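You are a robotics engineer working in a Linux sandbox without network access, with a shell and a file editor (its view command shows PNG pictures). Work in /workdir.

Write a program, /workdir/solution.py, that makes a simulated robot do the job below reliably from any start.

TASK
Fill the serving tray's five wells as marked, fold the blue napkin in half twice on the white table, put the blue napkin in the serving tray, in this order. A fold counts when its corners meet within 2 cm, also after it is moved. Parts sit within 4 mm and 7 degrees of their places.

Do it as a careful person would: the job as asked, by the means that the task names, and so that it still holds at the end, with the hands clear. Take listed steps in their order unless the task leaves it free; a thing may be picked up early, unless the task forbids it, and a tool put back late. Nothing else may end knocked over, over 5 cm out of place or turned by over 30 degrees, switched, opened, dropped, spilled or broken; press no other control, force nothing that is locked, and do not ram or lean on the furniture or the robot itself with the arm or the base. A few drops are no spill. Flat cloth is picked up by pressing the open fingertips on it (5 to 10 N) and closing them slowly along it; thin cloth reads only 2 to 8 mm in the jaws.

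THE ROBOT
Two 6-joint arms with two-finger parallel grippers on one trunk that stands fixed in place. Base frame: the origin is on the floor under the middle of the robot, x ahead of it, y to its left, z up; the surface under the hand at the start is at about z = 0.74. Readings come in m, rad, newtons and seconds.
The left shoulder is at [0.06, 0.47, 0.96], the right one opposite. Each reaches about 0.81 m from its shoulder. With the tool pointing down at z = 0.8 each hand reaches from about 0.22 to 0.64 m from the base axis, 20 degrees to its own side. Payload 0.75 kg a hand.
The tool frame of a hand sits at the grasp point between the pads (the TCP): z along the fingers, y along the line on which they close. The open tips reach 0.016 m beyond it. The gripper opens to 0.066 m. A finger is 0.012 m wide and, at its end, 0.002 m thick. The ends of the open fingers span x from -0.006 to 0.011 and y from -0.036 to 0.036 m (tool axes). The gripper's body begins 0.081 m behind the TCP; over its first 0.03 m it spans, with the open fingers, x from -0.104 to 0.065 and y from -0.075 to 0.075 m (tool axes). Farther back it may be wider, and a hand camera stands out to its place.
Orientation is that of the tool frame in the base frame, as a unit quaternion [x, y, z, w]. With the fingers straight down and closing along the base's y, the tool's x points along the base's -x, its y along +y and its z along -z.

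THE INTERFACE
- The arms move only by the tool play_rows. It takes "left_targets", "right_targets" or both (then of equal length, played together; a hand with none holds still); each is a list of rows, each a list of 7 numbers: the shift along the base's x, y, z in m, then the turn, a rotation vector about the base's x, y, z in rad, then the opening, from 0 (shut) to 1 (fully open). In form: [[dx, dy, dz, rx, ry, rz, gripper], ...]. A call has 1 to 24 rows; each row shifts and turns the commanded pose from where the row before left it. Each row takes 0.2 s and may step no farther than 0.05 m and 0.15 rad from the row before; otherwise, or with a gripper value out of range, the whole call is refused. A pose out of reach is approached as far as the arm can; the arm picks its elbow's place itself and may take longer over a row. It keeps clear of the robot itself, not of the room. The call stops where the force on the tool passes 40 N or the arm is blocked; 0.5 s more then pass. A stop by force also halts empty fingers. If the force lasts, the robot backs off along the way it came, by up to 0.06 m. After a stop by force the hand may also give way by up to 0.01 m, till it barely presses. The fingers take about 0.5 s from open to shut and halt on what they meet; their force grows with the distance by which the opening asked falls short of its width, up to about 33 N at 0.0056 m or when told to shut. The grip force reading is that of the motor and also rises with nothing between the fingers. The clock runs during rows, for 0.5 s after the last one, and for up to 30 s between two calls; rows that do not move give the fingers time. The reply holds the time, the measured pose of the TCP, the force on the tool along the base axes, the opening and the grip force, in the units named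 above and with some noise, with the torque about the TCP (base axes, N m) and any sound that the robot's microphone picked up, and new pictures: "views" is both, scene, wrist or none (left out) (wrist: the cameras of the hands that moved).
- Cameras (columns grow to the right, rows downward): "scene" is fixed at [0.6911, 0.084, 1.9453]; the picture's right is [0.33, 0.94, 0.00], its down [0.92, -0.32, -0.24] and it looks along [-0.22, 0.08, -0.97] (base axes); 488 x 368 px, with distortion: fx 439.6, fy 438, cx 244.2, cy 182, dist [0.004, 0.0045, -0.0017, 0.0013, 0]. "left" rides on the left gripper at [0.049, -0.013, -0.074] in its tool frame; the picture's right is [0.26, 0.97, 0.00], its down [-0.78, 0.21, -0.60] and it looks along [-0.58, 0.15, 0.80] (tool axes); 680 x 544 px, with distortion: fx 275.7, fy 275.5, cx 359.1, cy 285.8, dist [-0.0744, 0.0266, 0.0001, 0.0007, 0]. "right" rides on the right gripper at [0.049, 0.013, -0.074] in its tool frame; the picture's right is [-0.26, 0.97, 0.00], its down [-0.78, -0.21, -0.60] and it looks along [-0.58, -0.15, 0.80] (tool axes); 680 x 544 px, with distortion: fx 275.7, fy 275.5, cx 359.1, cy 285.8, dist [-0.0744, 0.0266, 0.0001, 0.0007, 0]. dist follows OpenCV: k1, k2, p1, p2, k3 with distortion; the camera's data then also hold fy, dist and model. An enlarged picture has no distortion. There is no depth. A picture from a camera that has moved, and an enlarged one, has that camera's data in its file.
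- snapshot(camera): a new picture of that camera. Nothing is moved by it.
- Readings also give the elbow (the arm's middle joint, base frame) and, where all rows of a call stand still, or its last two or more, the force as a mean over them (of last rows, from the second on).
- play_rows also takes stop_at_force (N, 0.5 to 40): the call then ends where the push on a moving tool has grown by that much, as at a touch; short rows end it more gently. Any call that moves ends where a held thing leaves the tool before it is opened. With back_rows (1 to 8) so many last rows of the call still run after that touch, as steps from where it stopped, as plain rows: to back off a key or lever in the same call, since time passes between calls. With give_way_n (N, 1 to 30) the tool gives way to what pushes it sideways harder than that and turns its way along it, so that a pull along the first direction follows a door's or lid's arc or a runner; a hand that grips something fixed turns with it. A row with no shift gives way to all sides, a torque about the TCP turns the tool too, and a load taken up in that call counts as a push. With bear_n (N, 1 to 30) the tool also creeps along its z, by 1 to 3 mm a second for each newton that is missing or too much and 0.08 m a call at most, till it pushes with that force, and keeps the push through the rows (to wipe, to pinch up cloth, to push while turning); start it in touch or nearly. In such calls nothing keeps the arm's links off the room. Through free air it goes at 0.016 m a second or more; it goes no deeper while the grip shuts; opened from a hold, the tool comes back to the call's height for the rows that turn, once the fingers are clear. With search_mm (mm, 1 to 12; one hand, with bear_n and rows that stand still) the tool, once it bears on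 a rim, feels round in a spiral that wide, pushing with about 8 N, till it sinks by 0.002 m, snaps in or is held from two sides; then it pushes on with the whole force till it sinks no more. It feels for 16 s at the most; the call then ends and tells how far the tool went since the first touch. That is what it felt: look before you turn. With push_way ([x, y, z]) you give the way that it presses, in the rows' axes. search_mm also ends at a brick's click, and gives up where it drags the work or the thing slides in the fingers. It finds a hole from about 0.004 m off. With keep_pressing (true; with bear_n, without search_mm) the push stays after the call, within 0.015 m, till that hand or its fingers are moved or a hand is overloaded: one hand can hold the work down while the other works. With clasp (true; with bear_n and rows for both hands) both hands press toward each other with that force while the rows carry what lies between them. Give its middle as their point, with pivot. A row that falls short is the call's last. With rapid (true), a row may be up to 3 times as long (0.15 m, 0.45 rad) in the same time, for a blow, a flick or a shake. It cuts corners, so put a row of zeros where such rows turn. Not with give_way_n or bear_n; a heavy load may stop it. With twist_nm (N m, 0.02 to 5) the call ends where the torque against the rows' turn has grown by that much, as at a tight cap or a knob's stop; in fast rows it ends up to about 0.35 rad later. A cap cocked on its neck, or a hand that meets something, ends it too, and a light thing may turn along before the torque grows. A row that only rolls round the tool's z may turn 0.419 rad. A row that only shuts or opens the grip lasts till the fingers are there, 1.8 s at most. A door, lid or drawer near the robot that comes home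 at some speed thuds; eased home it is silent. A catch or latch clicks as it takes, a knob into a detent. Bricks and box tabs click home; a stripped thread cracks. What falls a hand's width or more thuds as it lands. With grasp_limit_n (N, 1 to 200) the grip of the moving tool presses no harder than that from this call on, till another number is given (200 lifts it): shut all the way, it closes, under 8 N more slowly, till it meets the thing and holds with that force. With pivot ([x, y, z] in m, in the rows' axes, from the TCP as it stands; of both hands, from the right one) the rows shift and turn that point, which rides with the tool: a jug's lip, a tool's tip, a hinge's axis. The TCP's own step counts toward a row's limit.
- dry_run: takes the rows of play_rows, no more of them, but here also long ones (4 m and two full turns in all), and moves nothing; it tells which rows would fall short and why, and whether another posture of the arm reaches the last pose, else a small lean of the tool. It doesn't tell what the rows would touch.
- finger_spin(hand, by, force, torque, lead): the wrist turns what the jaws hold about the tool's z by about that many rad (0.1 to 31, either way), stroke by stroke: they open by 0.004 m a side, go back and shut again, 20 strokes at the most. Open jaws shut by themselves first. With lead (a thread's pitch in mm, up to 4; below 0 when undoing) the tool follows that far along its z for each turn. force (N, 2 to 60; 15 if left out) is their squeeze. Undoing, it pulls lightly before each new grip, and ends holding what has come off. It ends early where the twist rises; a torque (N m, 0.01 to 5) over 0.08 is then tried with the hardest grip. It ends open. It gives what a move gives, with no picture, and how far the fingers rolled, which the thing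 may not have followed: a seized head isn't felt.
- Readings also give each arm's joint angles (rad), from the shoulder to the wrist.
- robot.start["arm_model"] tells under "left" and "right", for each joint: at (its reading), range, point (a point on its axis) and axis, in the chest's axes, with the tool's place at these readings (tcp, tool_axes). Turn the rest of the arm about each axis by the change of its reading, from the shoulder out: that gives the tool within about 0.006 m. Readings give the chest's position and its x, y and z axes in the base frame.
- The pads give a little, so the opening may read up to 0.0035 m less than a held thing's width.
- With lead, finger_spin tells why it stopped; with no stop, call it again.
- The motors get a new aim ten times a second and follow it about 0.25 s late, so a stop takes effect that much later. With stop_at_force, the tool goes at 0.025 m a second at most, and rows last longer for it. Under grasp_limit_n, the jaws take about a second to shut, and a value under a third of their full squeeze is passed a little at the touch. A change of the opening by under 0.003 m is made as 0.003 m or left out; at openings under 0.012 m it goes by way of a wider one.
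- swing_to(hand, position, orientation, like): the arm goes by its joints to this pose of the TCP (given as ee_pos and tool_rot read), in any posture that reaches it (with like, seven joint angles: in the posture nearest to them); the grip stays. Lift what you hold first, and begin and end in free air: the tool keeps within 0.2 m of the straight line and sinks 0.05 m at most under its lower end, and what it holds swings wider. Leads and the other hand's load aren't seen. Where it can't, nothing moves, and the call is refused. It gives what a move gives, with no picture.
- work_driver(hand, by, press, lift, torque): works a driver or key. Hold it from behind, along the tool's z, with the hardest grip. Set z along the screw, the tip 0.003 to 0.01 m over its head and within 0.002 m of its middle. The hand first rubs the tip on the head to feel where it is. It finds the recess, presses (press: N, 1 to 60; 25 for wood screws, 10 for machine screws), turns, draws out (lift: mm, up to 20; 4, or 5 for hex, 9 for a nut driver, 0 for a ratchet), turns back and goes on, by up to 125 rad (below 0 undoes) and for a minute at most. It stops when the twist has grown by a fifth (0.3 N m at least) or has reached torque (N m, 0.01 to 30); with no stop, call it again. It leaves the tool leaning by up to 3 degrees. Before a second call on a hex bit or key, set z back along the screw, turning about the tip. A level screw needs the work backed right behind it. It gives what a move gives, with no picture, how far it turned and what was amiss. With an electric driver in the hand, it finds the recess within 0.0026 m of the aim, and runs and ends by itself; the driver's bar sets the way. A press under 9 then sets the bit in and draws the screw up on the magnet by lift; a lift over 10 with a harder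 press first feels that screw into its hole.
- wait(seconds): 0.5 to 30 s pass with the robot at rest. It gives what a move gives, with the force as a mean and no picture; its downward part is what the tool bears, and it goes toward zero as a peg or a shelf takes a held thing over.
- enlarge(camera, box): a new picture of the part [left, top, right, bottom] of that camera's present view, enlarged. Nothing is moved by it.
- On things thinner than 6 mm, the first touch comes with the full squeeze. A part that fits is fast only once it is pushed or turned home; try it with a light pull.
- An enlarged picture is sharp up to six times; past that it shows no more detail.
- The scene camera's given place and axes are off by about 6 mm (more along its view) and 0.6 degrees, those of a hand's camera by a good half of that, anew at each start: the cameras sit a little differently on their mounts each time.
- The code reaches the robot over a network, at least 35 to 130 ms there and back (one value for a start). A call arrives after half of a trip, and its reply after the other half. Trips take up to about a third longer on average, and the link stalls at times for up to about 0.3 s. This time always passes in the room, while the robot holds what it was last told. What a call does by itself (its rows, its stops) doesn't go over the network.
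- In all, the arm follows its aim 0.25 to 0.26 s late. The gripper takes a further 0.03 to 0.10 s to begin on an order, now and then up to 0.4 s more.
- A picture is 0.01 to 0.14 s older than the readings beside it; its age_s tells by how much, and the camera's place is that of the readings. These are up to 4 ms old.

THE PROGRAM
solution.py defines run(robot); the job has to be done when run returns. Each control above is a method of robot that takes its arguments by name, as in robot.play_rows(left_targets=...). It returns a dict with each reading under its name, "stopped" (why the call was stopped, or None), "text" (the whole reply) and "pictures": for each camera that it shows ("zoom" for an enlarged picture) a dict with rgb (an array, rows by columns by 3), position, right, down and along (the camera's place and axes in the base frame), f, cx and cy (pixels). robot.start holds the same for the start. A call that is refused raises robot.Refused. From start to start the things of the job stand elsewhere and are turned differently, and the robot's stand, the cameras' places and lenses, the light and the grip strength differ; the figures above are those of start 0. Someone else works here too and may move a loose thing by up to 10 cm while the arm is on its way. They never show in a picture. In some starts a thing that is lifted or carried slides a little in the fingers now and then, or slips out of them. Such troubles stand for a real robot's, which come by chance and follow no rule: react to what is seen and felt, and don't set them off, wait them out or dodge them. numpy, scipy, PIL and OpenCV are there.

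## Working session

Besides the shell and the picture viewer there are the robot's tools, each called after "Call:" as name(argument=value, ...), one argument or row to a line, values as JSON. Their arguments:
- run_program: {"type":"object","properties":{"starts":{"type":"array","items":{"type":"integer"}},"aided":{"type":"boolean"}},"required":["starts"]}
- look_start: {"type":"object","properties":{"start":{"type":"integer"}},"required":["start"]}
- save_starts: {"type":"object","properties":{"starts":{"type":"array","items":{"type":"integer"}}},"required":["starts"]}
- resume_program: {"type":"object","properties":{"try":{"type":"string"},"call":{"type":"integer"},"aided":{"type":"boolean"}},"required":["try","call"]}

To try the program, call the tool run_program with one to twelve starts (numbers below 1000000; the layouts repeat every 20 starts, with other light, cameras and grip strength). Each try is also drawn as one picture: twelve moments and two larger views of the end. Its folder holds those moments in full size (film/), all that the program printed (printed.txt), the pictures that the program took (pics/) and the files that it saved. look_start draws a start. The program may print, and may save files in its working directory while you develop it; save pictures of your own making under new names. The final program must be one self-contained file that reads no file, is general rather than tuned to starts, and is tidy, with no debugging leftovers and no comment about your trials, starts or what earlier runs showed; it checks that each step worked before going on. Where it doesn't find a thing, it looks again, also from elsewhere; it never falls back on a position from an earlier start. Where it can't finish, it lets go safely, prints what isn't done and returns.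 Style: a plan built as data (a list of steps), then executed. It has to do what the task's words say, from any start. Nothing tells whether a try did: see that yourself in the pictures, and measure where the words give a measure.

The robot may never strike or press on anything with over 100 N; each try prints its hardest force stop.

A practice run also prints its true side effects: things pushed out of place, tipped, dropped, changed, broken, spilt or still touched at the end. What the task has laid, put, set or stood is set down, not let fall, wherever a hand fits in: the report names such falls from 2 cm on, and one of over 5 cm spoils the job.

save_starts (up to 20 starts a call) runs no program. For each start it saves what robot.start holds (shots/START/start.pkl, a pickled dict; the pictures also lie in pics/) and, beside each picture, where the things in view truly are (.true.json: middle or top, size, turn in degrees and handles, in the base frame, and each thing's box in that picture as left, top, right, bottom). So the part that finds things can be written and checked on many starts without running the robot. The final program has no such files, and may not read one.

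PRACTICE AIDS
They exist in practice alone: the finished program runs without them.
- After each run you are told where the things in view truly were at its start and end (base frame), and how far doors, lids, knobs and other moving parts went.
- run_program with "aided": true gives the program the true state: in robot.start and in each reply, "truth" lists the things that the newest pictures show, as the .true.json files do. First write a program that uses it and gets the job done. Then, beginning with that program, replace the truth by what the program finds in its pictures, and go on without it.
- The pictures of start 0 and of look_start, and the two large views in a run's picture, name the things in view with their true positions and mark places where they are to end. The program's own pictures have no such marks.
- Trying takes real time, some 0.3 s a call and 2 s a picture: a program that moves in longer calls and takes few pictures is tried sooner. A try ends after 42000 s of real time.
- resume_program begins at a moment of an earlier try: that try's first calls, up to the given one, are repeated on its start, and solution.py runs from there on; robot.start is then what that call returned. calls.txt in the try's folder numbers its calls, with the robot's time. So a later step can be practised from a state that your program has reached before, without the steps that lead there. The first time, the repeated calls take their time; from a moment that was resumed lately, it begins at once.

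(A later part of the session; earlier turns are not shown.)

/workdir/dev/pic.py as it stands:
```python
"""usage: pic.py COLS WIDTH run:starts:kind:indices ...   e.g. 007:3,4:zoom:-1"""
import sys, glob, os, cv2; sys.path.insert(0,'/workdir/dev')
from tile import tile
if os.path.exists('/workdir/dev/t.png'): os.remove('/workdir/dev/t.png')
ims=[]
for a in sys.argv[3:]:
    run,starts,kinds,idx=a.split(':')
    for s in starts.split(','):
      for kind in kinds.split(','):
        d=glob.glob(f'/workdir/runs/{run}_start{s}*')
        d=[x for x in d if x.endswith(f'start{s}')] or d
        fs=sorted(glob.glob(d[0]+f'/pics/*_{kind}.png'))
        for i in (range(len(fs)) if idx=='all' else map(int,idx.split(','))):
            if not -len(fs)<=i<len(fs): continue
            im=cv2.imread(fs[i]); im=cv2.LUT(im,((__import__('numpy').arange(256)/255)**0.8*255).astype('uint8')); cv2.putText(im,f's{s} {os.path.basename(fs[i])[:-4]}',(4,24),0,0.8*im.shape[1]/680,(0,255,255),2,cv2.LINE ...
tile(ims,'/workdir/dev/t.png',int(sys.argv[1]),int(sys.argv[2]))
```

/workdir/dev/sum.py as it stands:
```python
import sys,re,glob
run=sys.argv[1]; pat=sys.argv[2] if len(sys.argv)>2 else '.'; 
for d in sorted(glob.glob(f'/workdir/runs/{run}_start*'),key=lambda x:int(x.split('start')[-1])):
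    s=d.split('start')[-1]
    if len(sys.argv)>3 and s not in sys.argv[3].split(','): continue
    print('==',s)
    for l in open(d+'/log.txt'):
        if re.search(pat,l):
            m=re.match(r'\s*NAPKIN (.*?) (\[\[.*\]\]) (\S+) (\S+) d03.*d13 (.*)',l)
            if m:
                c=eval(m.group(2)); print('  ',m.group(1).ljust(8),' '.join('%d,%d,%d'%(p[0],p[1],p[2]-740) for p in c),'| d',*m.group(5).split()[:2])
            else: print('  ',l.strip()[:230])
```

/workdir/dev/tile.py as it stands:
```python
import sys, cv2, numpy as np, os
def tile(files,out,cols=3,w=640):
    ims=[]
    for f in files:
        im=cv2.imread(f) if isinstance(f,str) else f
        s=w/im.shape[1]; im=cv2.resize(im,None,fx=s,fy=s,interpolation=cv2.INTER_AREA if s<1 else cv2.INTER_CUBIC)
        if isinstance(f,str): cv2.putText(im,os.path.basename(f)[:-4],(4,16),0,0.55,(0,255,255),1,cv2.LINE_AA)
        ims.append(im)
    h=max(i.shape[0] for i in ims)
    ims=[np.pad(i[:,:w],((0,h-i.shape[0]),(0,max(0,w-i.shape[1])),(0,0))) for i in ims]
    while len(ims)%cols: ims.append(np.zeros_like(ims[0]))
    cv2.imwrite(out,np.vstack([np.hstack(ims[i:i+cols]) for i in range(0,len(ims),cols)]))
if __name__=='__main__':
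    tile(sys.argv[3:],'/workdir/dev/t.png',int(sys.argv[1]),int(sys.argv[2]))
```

View /workdir/dev/t.png

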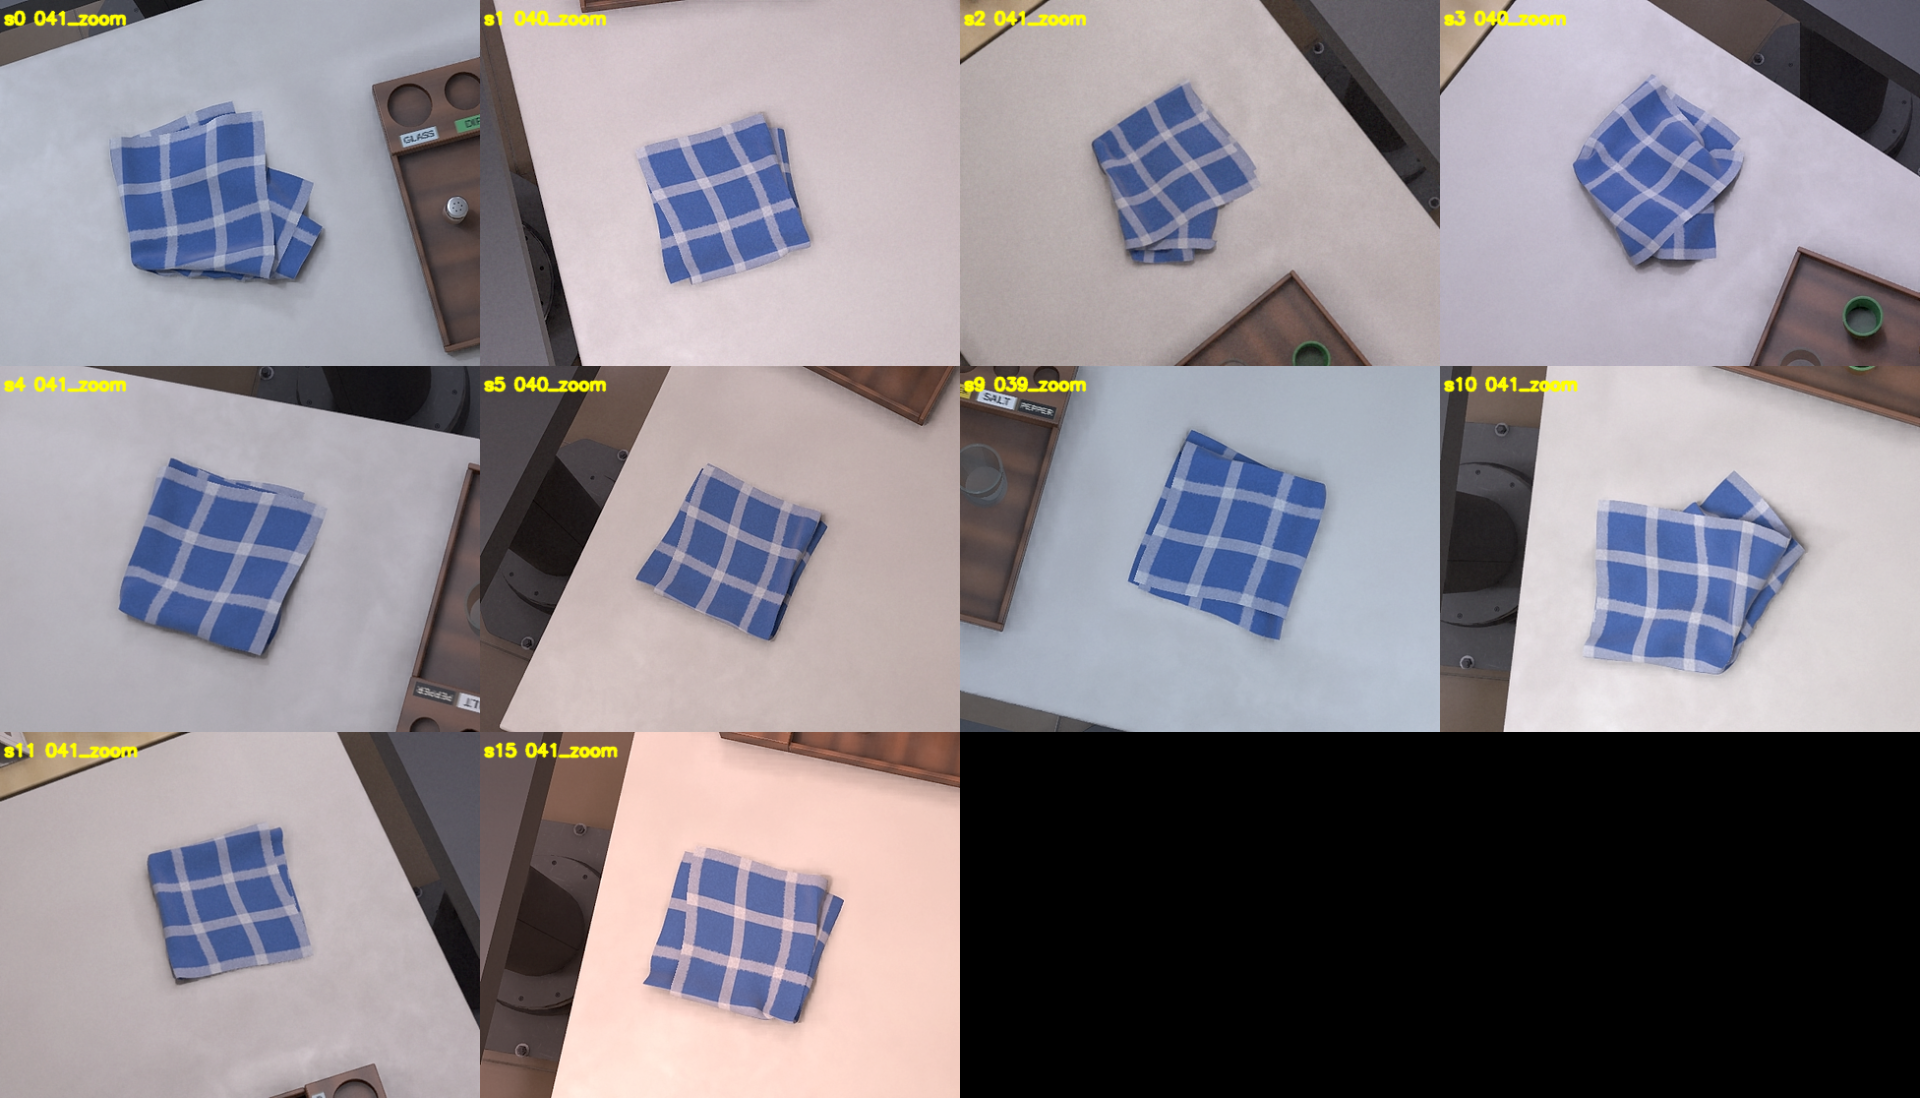

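```bash
cd /workdir; ls runs/020_start0/pics | grep png | tr '\n' ' '; echo; grep -n -E 'pressed|closed|NAPKIN (lifted|hanging|laid)' runs/020_start0/log.txt | head -16 | cut -c1-200; echo; for s in 0 3; do grep -E '^\[' runs/020_start$s/log.txt | awk '{print}' | tail -22 | cut -c1-110 | head -12; done; python3 dev/pic.py 4 480 020:0,4,10:left:7,8,9,10
```

```text
000_left.png 000_right.png 000_scene.png 002_zoom.png 003_left.png 003_right.png 009_left.png 009_right.png 010_left.png 010_right.png 012_left.png 012_right.png 013_left.png 013_right.png 013_scene.png 015_left.png 015_right.png 015_scene.png 017_left.png 017_right.png 020_zoom.png 023_left.png 023_right.png 028_left.png 028_right.png 030_left.png 030_right.png 031_left.png 031_right.png 033_left.png 033_right.png 033_scene.png 035_left.png 035_right.png 035_scene.png 037_left.png 037_right.png 041_zoom.png 042_left.png 046_left.png 048_left.png 049_left.png 050_left.png 050_scene.png 051_zoom.png 052_left.png 052_scene.png 053_left.png 055_left.png 059_zoom.png 060_left.png 065_left.png 066_left.png 068_left.png 069_left.png 069_scene.png 070_zoom.png 071_left.png 071_scene.png 072_left.png 073_left.png 074_left.png 076_zoom.png 
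19:    pressed left [ 1.9 -1.1  0.9] [-0.2 -0.1 -0.1]
20:    pressed right [ 0.4 -0.2  1.5] [-0.1 -0.  -0.2]
22:    closed left [ 1.3 -2.8  1.1] [-0.2 -0.1 -0.1] WIDTH 1.9
23:    closed right [1.1 1.3 1.5] [-0.2 -0.3 -0. ] WIDTH 1.9
24:    NAPKIN closed [[283, 170, 741], [276, -193, 741], [599, -204, 741], [604, 159, 741]] 0.755 0.92 d03 d12 d01 d23 d02 d13 321 323 363 363 490 481
27:    NAPKIN hanging [[330, 143, 760], [247, -211, 763], [245, -222, 765], [345, 126, 758]] 0.941 0.11 d03 d12 d01 d23 d02 d13 23 11 364 362 375 351
30:    NAPKIN laid [[382, 134, 741], [282, -215, 741], [285, -227, 741], [385, 123, 741]] 0.766 0.5 d03 d12 d01 d23 d02 d13 11 12 363 364 374 353
53:    pressed left [-1.3 -0.9  2.2] [ 0.1 -0.4 -0.2]
54:    pressed right [-0.3 -0.4  1.2] [-0.   0.1 -0.3]
56:    closed left [-0.6 -2.5  2.4] [ 0.  -0.5 -0.2] WIDTH 8.7
57:    closed right [-0.2  2.2  1.4] [ 0.3 -0.2 -0.2] WIDTH 2.3
58:    NAPKIN closed [[376, 113, 741], [306, -201, 741], [311, -211, 741], [371, 93, 741]] 0.77 0.45 d03 d12 d01 d23 d02 d13 21 11 322 310 330 301
60:    NAPKIN lifted [[388, 115, 741], [289, -187, 741], [297, -200, 741], [380, 95, 741]] 0.782 0.45 d03 d12 d01 d23 d02 d13 22 15 318 306 328 296
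63:    NAPKIN hanging [[384, 113, 760], [374, 109, 775], [544, 85, 741], [472, 125, 741]] 0.944 0.11 d03 d12 d01 d23 d02 d13 91 175 18 82 164 105
66:    NAPKIN laid [[369, 80, 741], [344, 36, 742], [545, 65, 741], [472, 106, 741]] 0.778 0.31 d03 d12 d01 d23 d02 d13 106 203 51 84 177 146
81:    pressed left in/side/z [2.4 2.  1.7] tilt 0.6 WIDTH 63.5

[37] t=94.0 (952) | l [388.1 -44.8 761.1] F[-6.1  6.   8. ] T[13. -4. 11.] w3.4 
[38] t=95.4 (973) | l [408.4 -32.  794.1] F[-11.8  14.5   1.2] T[ -2. -10.   8.] w3.0 
[39] t=100.0 (1024) | l [422.6 -77.5 941.2] F[-7.2  9.4 -2.8] T[-16.   6.  10.] w3.0 
[41] t=104.6 (1085) | l [421.7  92.5 760.2] F[ 5.3 -7.5  3.8] T[ 3.  4. -1.] w3.0 
[42] t=106.0 (1101) | l [426.8 123.7 770.6] F[ 5.3 -6.1 11.8] T[35. -4.  1.] w63.5 
[43] t=107.2 (1113) | l [423.2 162.1 771.6] F[ 4.7 -8.4 -2.1] T[ 9. -7. 13.] w63.8 
[44] t=108.4 (1124) | l [419.7 173.  827.8] F[-1.4  0.1 -4.8] T[-9. -7. -4.] w64.6 
[45] t=113.8 (1138) | l [259.4 532.2 993.4] F[ 2.2  0.2 -0.6] T[ -3. -12.  -9.] w64.6 
[46] t=114.8 (1140) | l [243.1 561.4 997.2] F[-1.2 -2.  -4.3] T[ -2. -11. -10.] w64.6 
[48] t=118.3 (1151) | l [449.1 178.2 834.9] F[-8.3  4.7  1.1] T[15.  1.  5.] w64.6 
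[49] t=120.1 (1157) | l [446.8 177.5 778.2] F[-7.4  3.   6.7] T[27. 11.  2.] w64.2 
[50] t=121.7 (1163) | l [448.  175.6 775.4] F[-7.4  5.4  4.3] T[ 8.  8. -5.] w64.6 
[35] t=99.0 (1014) | l [362.9  -4.2 777.6] F[-6.1  9.8  2.5] T[ 7.  8. -9.] w65.1 
[36] t=101.3 (1043) | l [364.5  -5.9 759.1] F[-5.9 10.4  6.4] T[ -8.  32. -20.] w65.3 
[37] t=104.7 (1096) | l [391.9 -16.1 759.4] F[-7.7  9.9 11. ] T[ 0. -9.  3.] w7.1 
[38] t=106.1 (1115) | l [410.3  -1.6 790.4] F[-10.4  13.    1.9] T[-3. -9.  7.] w2.3 
[39] t=110.9 (1169) | l [417.9 -95.8 957.1] F[-1.4  2.9  1.3] T[10. 12.  6.] w2.3 
[41] t=115.6 (1225) | l [418.4  91.2 760.8] F[ 4.4 -6.2  6.1] T[-2.  9. -2.] w2.3 
[42] t=117.0 (1238) | l [413.9 108.6 769.8] F[  5.3 -14.9   8. ] T[ 2. 13. -3.] w63.5 
[43] t=117.9 (1243) | l [410.1 145.8 769.9] F[ 4.  -7.9 -0.5] T[16. -6. 10.] w64.4 
[44] t=119.1 (1251) | l [408.1 159.9 821.5] F[-0.3  0.9 -4.7] T[-5. -3. -3.] w65.3 
[45] t=124.5 (1264) | l [254.9 532.6 987.5] F[-1.8 -0.4 -3.4] T[ -3. -11.  -6.] w65.3 
[46] t=125.5 (1268) | l [241.8 564.5 994.1] F[-4.  -1.2 -3.7] T[  0. -15.  -4.] w65.3 
[48] t=129.2 (1279) | l [432.   99.9 833.6] F[-8.3  8.5  1.2] T[ -1. -12.  -6.] w65.3 
```

View /workdir/dev/t.png

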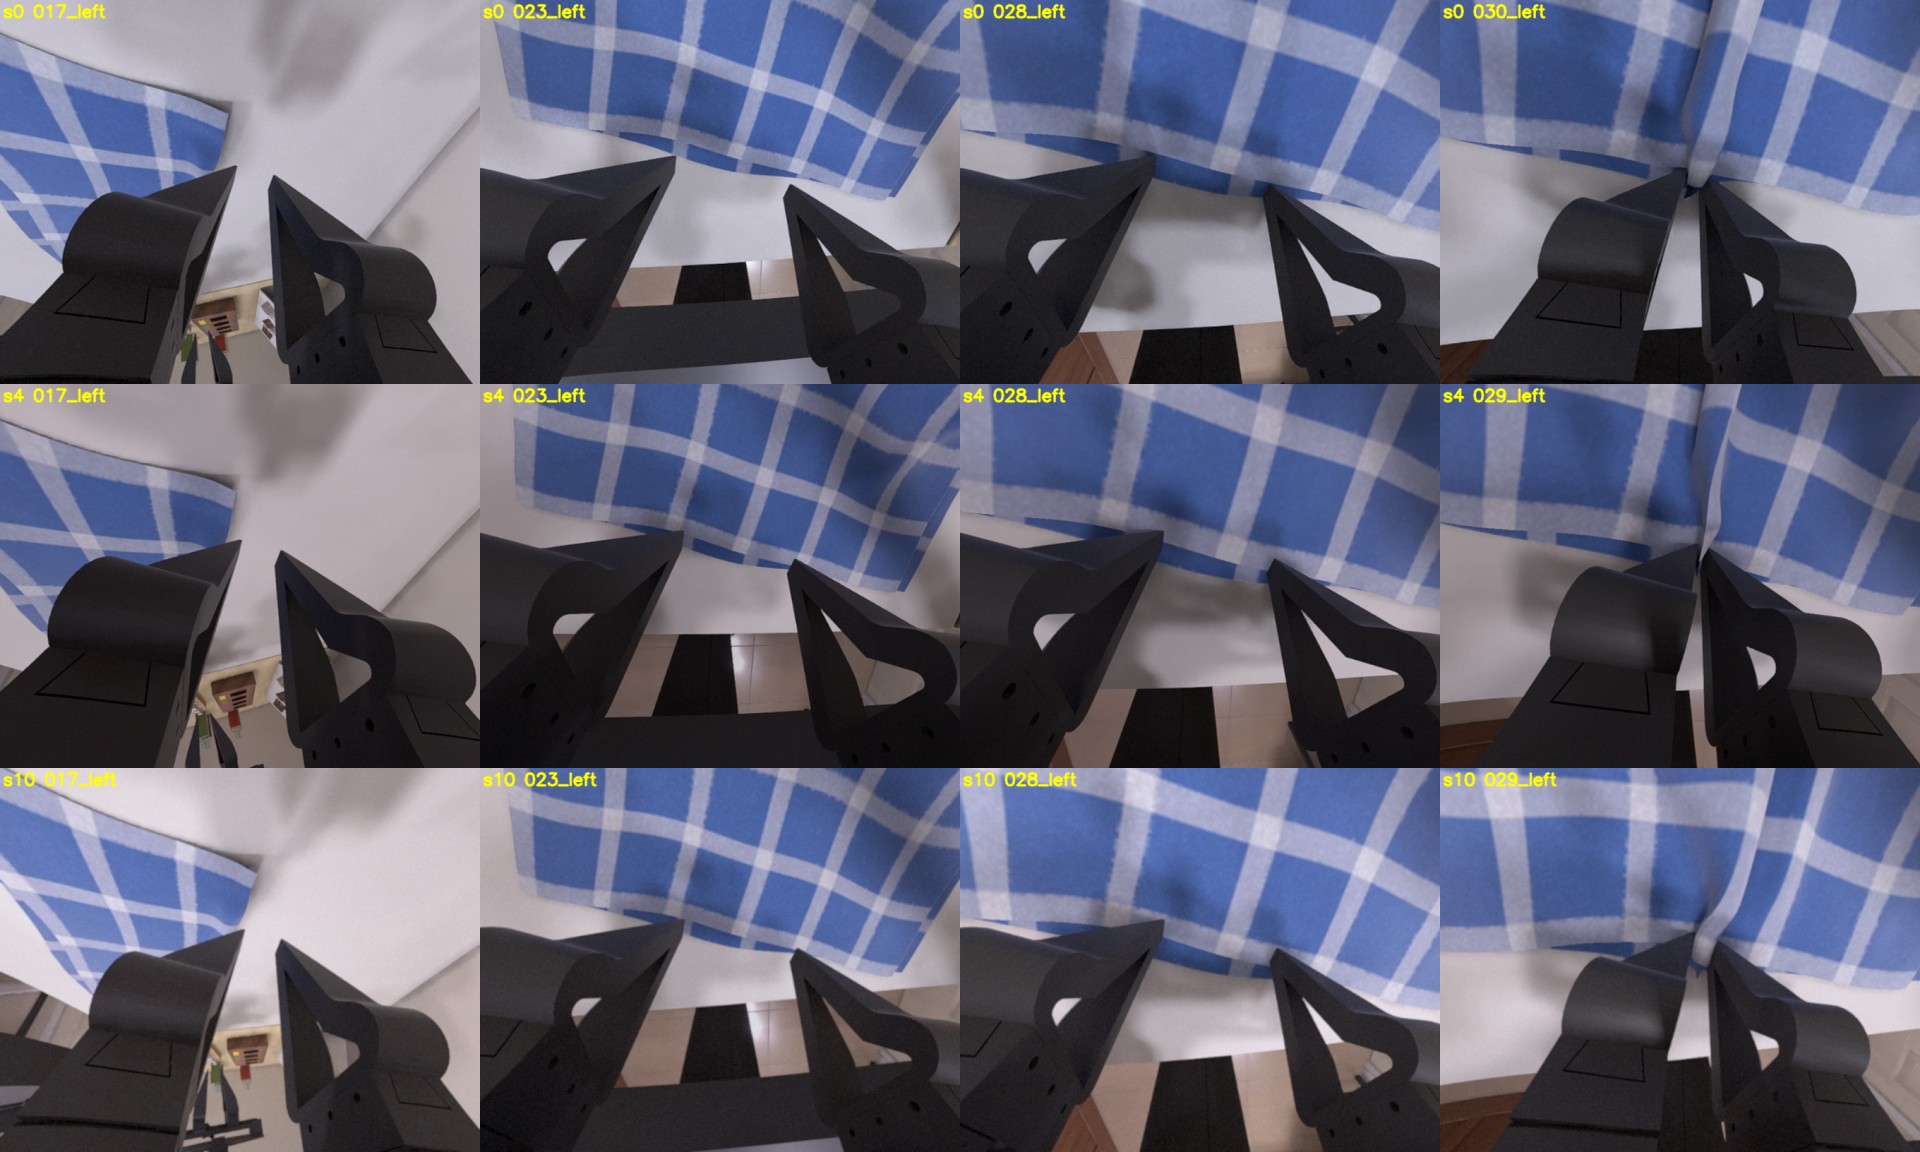

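```bash
cd /workdir; python3 dev/sum.py 020 'closed (left|right)|pressed left in' | cut -c1-110 | paste - - - - - - - - - 2>/dev/null | sed 's/  */ /g; s/closed //g; s/in.side.z//g' | cut -c1-420; for s in 1 4 9 11 15; do ls runs/020_start$s/pics | grep left.png | sed -n '14,19p' | tr '\n' ' '; echo; done; python3 dev/pic.py 4 480 020:1,4,9,11:left:15,16,17,18
```

```text
== 0	 left [ 1.3 -2.8 1.1] [-0.2 -0.1 -0.1] WIDTH 1.9	 right [1.1 1.3 1.5] [-0.2 -0.3 -0. ] WIDTH 1.9	 left [-0.6 -2.5 2.4] [ 0. -0.5 -0.2] WIDTH 8.7	 right [-0.2 2.2 1.4] [ 0.3 -0.2 -0.2] WIDTH 2.3	 pressed left  [2.4 2. 1.7] tilt 0.6 WIDTH 63.5	 left  [-7.1 8.7 1. ] tilt 0.4 WIDTH 3.4	 pressed left  [ 1.9 0.7 -0.4] tilt 0.1 WIDTH 64.2	 left  [-4.9 -5.8 0.4] tilt 0.2 WIDTH 3.8
== 1	 left [ 2.1 -3. 2.5] [-0. -0.1 0.2] WIDTH 1.8	 right [1.1 2.5 1.3] [ 0.2 -0.2 -0. ] WIDTH 1.8	 left [ 2.5 -5. 2.7] [-0.6 -0.5 -0.3] WIDTH 3.2	 right [0.8 2.9 1. ] [ 0.4 -0.6 -0.3] WIDTH 3.6	 pressed left  [ 0.2 -1.5 1.2] tilt 0.5 WIDTH 65.4	 left  [-8. 10.7 1.3] tilt 0.9 WIDTH 8.2	 pressed left  [ 0.1 -0.6 2.2] tilt 0.3 WIDTH 65.0	 left  [-3.3 -4.9 2.7] tilt 0.3 WIDTH 6.2
== 2	 left [ 0.7 -1.4 1.7] [ 0.1 -0.1 0.2] WIDTH 1.8	 right [1.1 2.9 1.6] [-0.1 -0.4 -0.1] WIDTH 1.8	 left [ 2.4 -4.3 3.9] [-0.7 -0.8 0.1] WIDTH 7.0	 right [-0.7 2.1 1.3] [ 0.2 0.1 -0.1] WIDTH 2.8	 pressed left  [-1.3 -1.5 1.2] tilt 0.1 WIDTH 65.1	 left  [-7. 6.9 1.9] tilt 0.5 WIDTH 3.2	 pressed left  [-0.9 0.7 1.5] tilt -0.0 WIDTH 65.8	 left  [ 1.7 -1.8 1.6] tilt 0.2 WIDTH 4.2
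== 3	 left [ 0.7 -3.1 0.2] [-0.5 -0.4 0.3] WIDTH 1.6	 right [ 4.1 1.2 -0.1] [ 0.2 -0.5 -0.1] WIDTH 1.8	 left [ 2.5 -4.5 2.3] [-0.9 -1. -0.2] WIDTH 6.7	 right [-0.9 1.9 0.6] [-0.2 0. 0.1] WIDTH 3.5	 pressed left  [-0.5 -2.7 -0.8] tilt -0.2 WIDTH 65.3	 left  [-5.6 6.8 -0.5] tilt 0.4 WIDTH 7.1	 pressed left  [-2.6 2.6 -0.5] tilt -0.0 WIDTH 65.8	 left  [-4.2 -5.2 -0. ] tilt 0.7 WIDTH 3.9
== 4	 left [ 1. -1. 0.9] [ 0.2 -0.2 -0. ] WIDTH 2.2	 right [0.9 0.2 1.1] [-0.5 -0.2 -0.3] WIDTH 1.7	 left [ 2.2 -3.5 2.1] [-0.6 -0.4 -0.1] WIDTH 3.9	 right [0.3 1.9 0.5] [-0.1 -0.9 -0.2] WIDTH 3.4	 pressed left  [-1.3 -1.7 0.4] tilt 0.1 WIDTH 63.3	 left  [-7.3 8.9 1. ] tilt 0.5 WIDTH 4.5	 pressed left  [-0.6 0.9 -0.9] tilt -0.4 WIDTH 65.8	 left  [-1.3 -4.3 -0.2] tilt 0.2 WIDTH 3.1
== 5	 left [ 1. -0.6 1.1] [ 0.1 -0.2 0.2] WIDTH 1.9	 right [1.5 1.1 1. ] [-0.4 -0.1 -0. ] WIDTH 1.9	 left [ 1.2 -3.3 3. ] [-0.4 -0.4 -0.3] WIDTH 2.7	 right [0.7 1. 0.5] [-0.3 -0.4 -0.2] WIDTH 8.4	 pressed left  [0.9 0.3 1.6] tilt -0.2 WIDTH 63.1	 left  [-4.7 11.1 2.4] tilt 0.6 WIDTH 4.2	 pressed left  [-1.6 2.9 0. ] tilt -0.4 WIDTH 65.0	 left  [-2. -7.8 3.9] tilt 0.8 WIDTH 3.4
== 7	 left [ 1.3 -2.2 1.1] [-0.3 -0.5 0.2] WIDTH 1.6	 right [2.2 2.8 1.2] [-0. -0.4 -0.1] WIDTH 1.6	== 8	 left [-0.7 -0.8 0.3] [ 0. -0.2 0.1] WIDTH 1.9	 right [2.7 0.5 0.4] [-0.3 -0.2 -0. ] WIDTH 1.9	== 9	 left [ 1.2 -3.2 1. ] [-0.1 -0.3 0. ] WIDTH 3.7	 right [0.4 1.9 0.2] [-0.2 0.1 0.2] WIDTH 4.7
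 left [ 2. -3.5 0.7] [-0.6 -0.4 -0.2] WIDTH 10.5	 right [ 0.4 1.7 -0.3] [ 0.1 -0.6 0.2] WIDTH 2.5	 pressed left  [ 0.1 -1.6 -0.5] tilt -0.0 WIDTH 65.7	 left  [-5. 7.6 -0.2] tilt 0.6 WIDTH 6.2	 pressed left  [ 1.3 1.3 -1.1] tilt -0.2 WIDTH 53.3	 left  [-0.8 -3. -0.7] tilt 0.2 WIDTH 5.0	== 10	 left [ 0.9 -2.4 2.9] [-0.2 -0.6 0. ] WIDTH 4.1	 right [2.3 2.4 2.3] [-0.1 -0.4 0. ] WIDTH 2.0
 left [ 0.7 -6.1 3.4] [-1. -1. -0.6] WIDTH 9.2	 right [3. 1.1 1.7] [ 0.4 -0.7 -0.5] WIDTH 6.1	 pressed left  [ 0.9 -2.8 2. ] tilt -0.0 WIDTH 65.3	 left  [-8.3 9.4 1.6] tilt 0.4 WIDTH 8.8	 pressed left  [-2.2 1.9 -1.2] tilt -0.4 WIDTH 65.3	 left  [-5.7 -4.4 -0.2] tilt 0.0 WIDTH 4.1	== 11	 left [ 0.9 -1.8 -1. ] [ 0.1 -0.1 -0.1] WIDTH 1.8	 right [-0.1 0.8 -1.8] [ 0.2 -0. 0.4] WIDTH 2.0
 left [ 1.9 -3.9 -0.9] [-1.1 -0.6 -0.1] WIDTH 11.0	 right [-0.5 2.7 -2.9] [ 0.2 -0.7 0.5] WIDTH 4.6	 pressed left  [-1.1 0.5 -3.1] tilt 0.0 WIDTH 55.4	 left  [-7. 6.9 -2.8] tilt 0.2 WIDTH 7.7	 pressed left  [-0.5 -0.5 -3.3] tilt -0.2 WIDTH 55.4	 left  [-0.6 -3.4 -2.7] tilt 0.2 WIDTH 3.1	== 15	 left [ 2.2 -2.5 1.1] [-0.3 -0.2 -0.2] WIDTH 1.8	 right [-0.6 3.5 0.9] [ 0.2 -0.3 0.4] WIDTH 1.8
 left [-1.3 -3.3 1.9] [-0.7 -0.8 -0.4] WIDTH 2.1	 right [1.6 4.1 1.1] [ 0.9 -0.9 -0.3] WIDTH 8.1	 pressed left  [-1.3 -0.8 0.4] tilt 0.2 WIDTH 65.5	 left  [-7.1 11. 0.9] tilt 0.9 WIDTH 2.7	 pressed left  [1.7 0. 0.5] tilt 0.5 WIDTH 65.0	 left  [ 2. -2.9 1.6] tilt 0.9 WIDTH 4.2			
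034_left.png 036_left.png 041_left.png 047_left.png 048_left.png 050_left.png 
034_left.png 037_left.png 042_left.png 047_left.png 049_left.png 050_left.png 
033_left.png 035_left.png 040_left.png 045_left.png 047_left.png 048_left.png 
034_left.png 037_left.png 042_left.png 047_left.png 049_left.png 050_left.png 
033_left.png 035_left.png 037_left.png 042_left.png 048_left.png 049_left.png 
```

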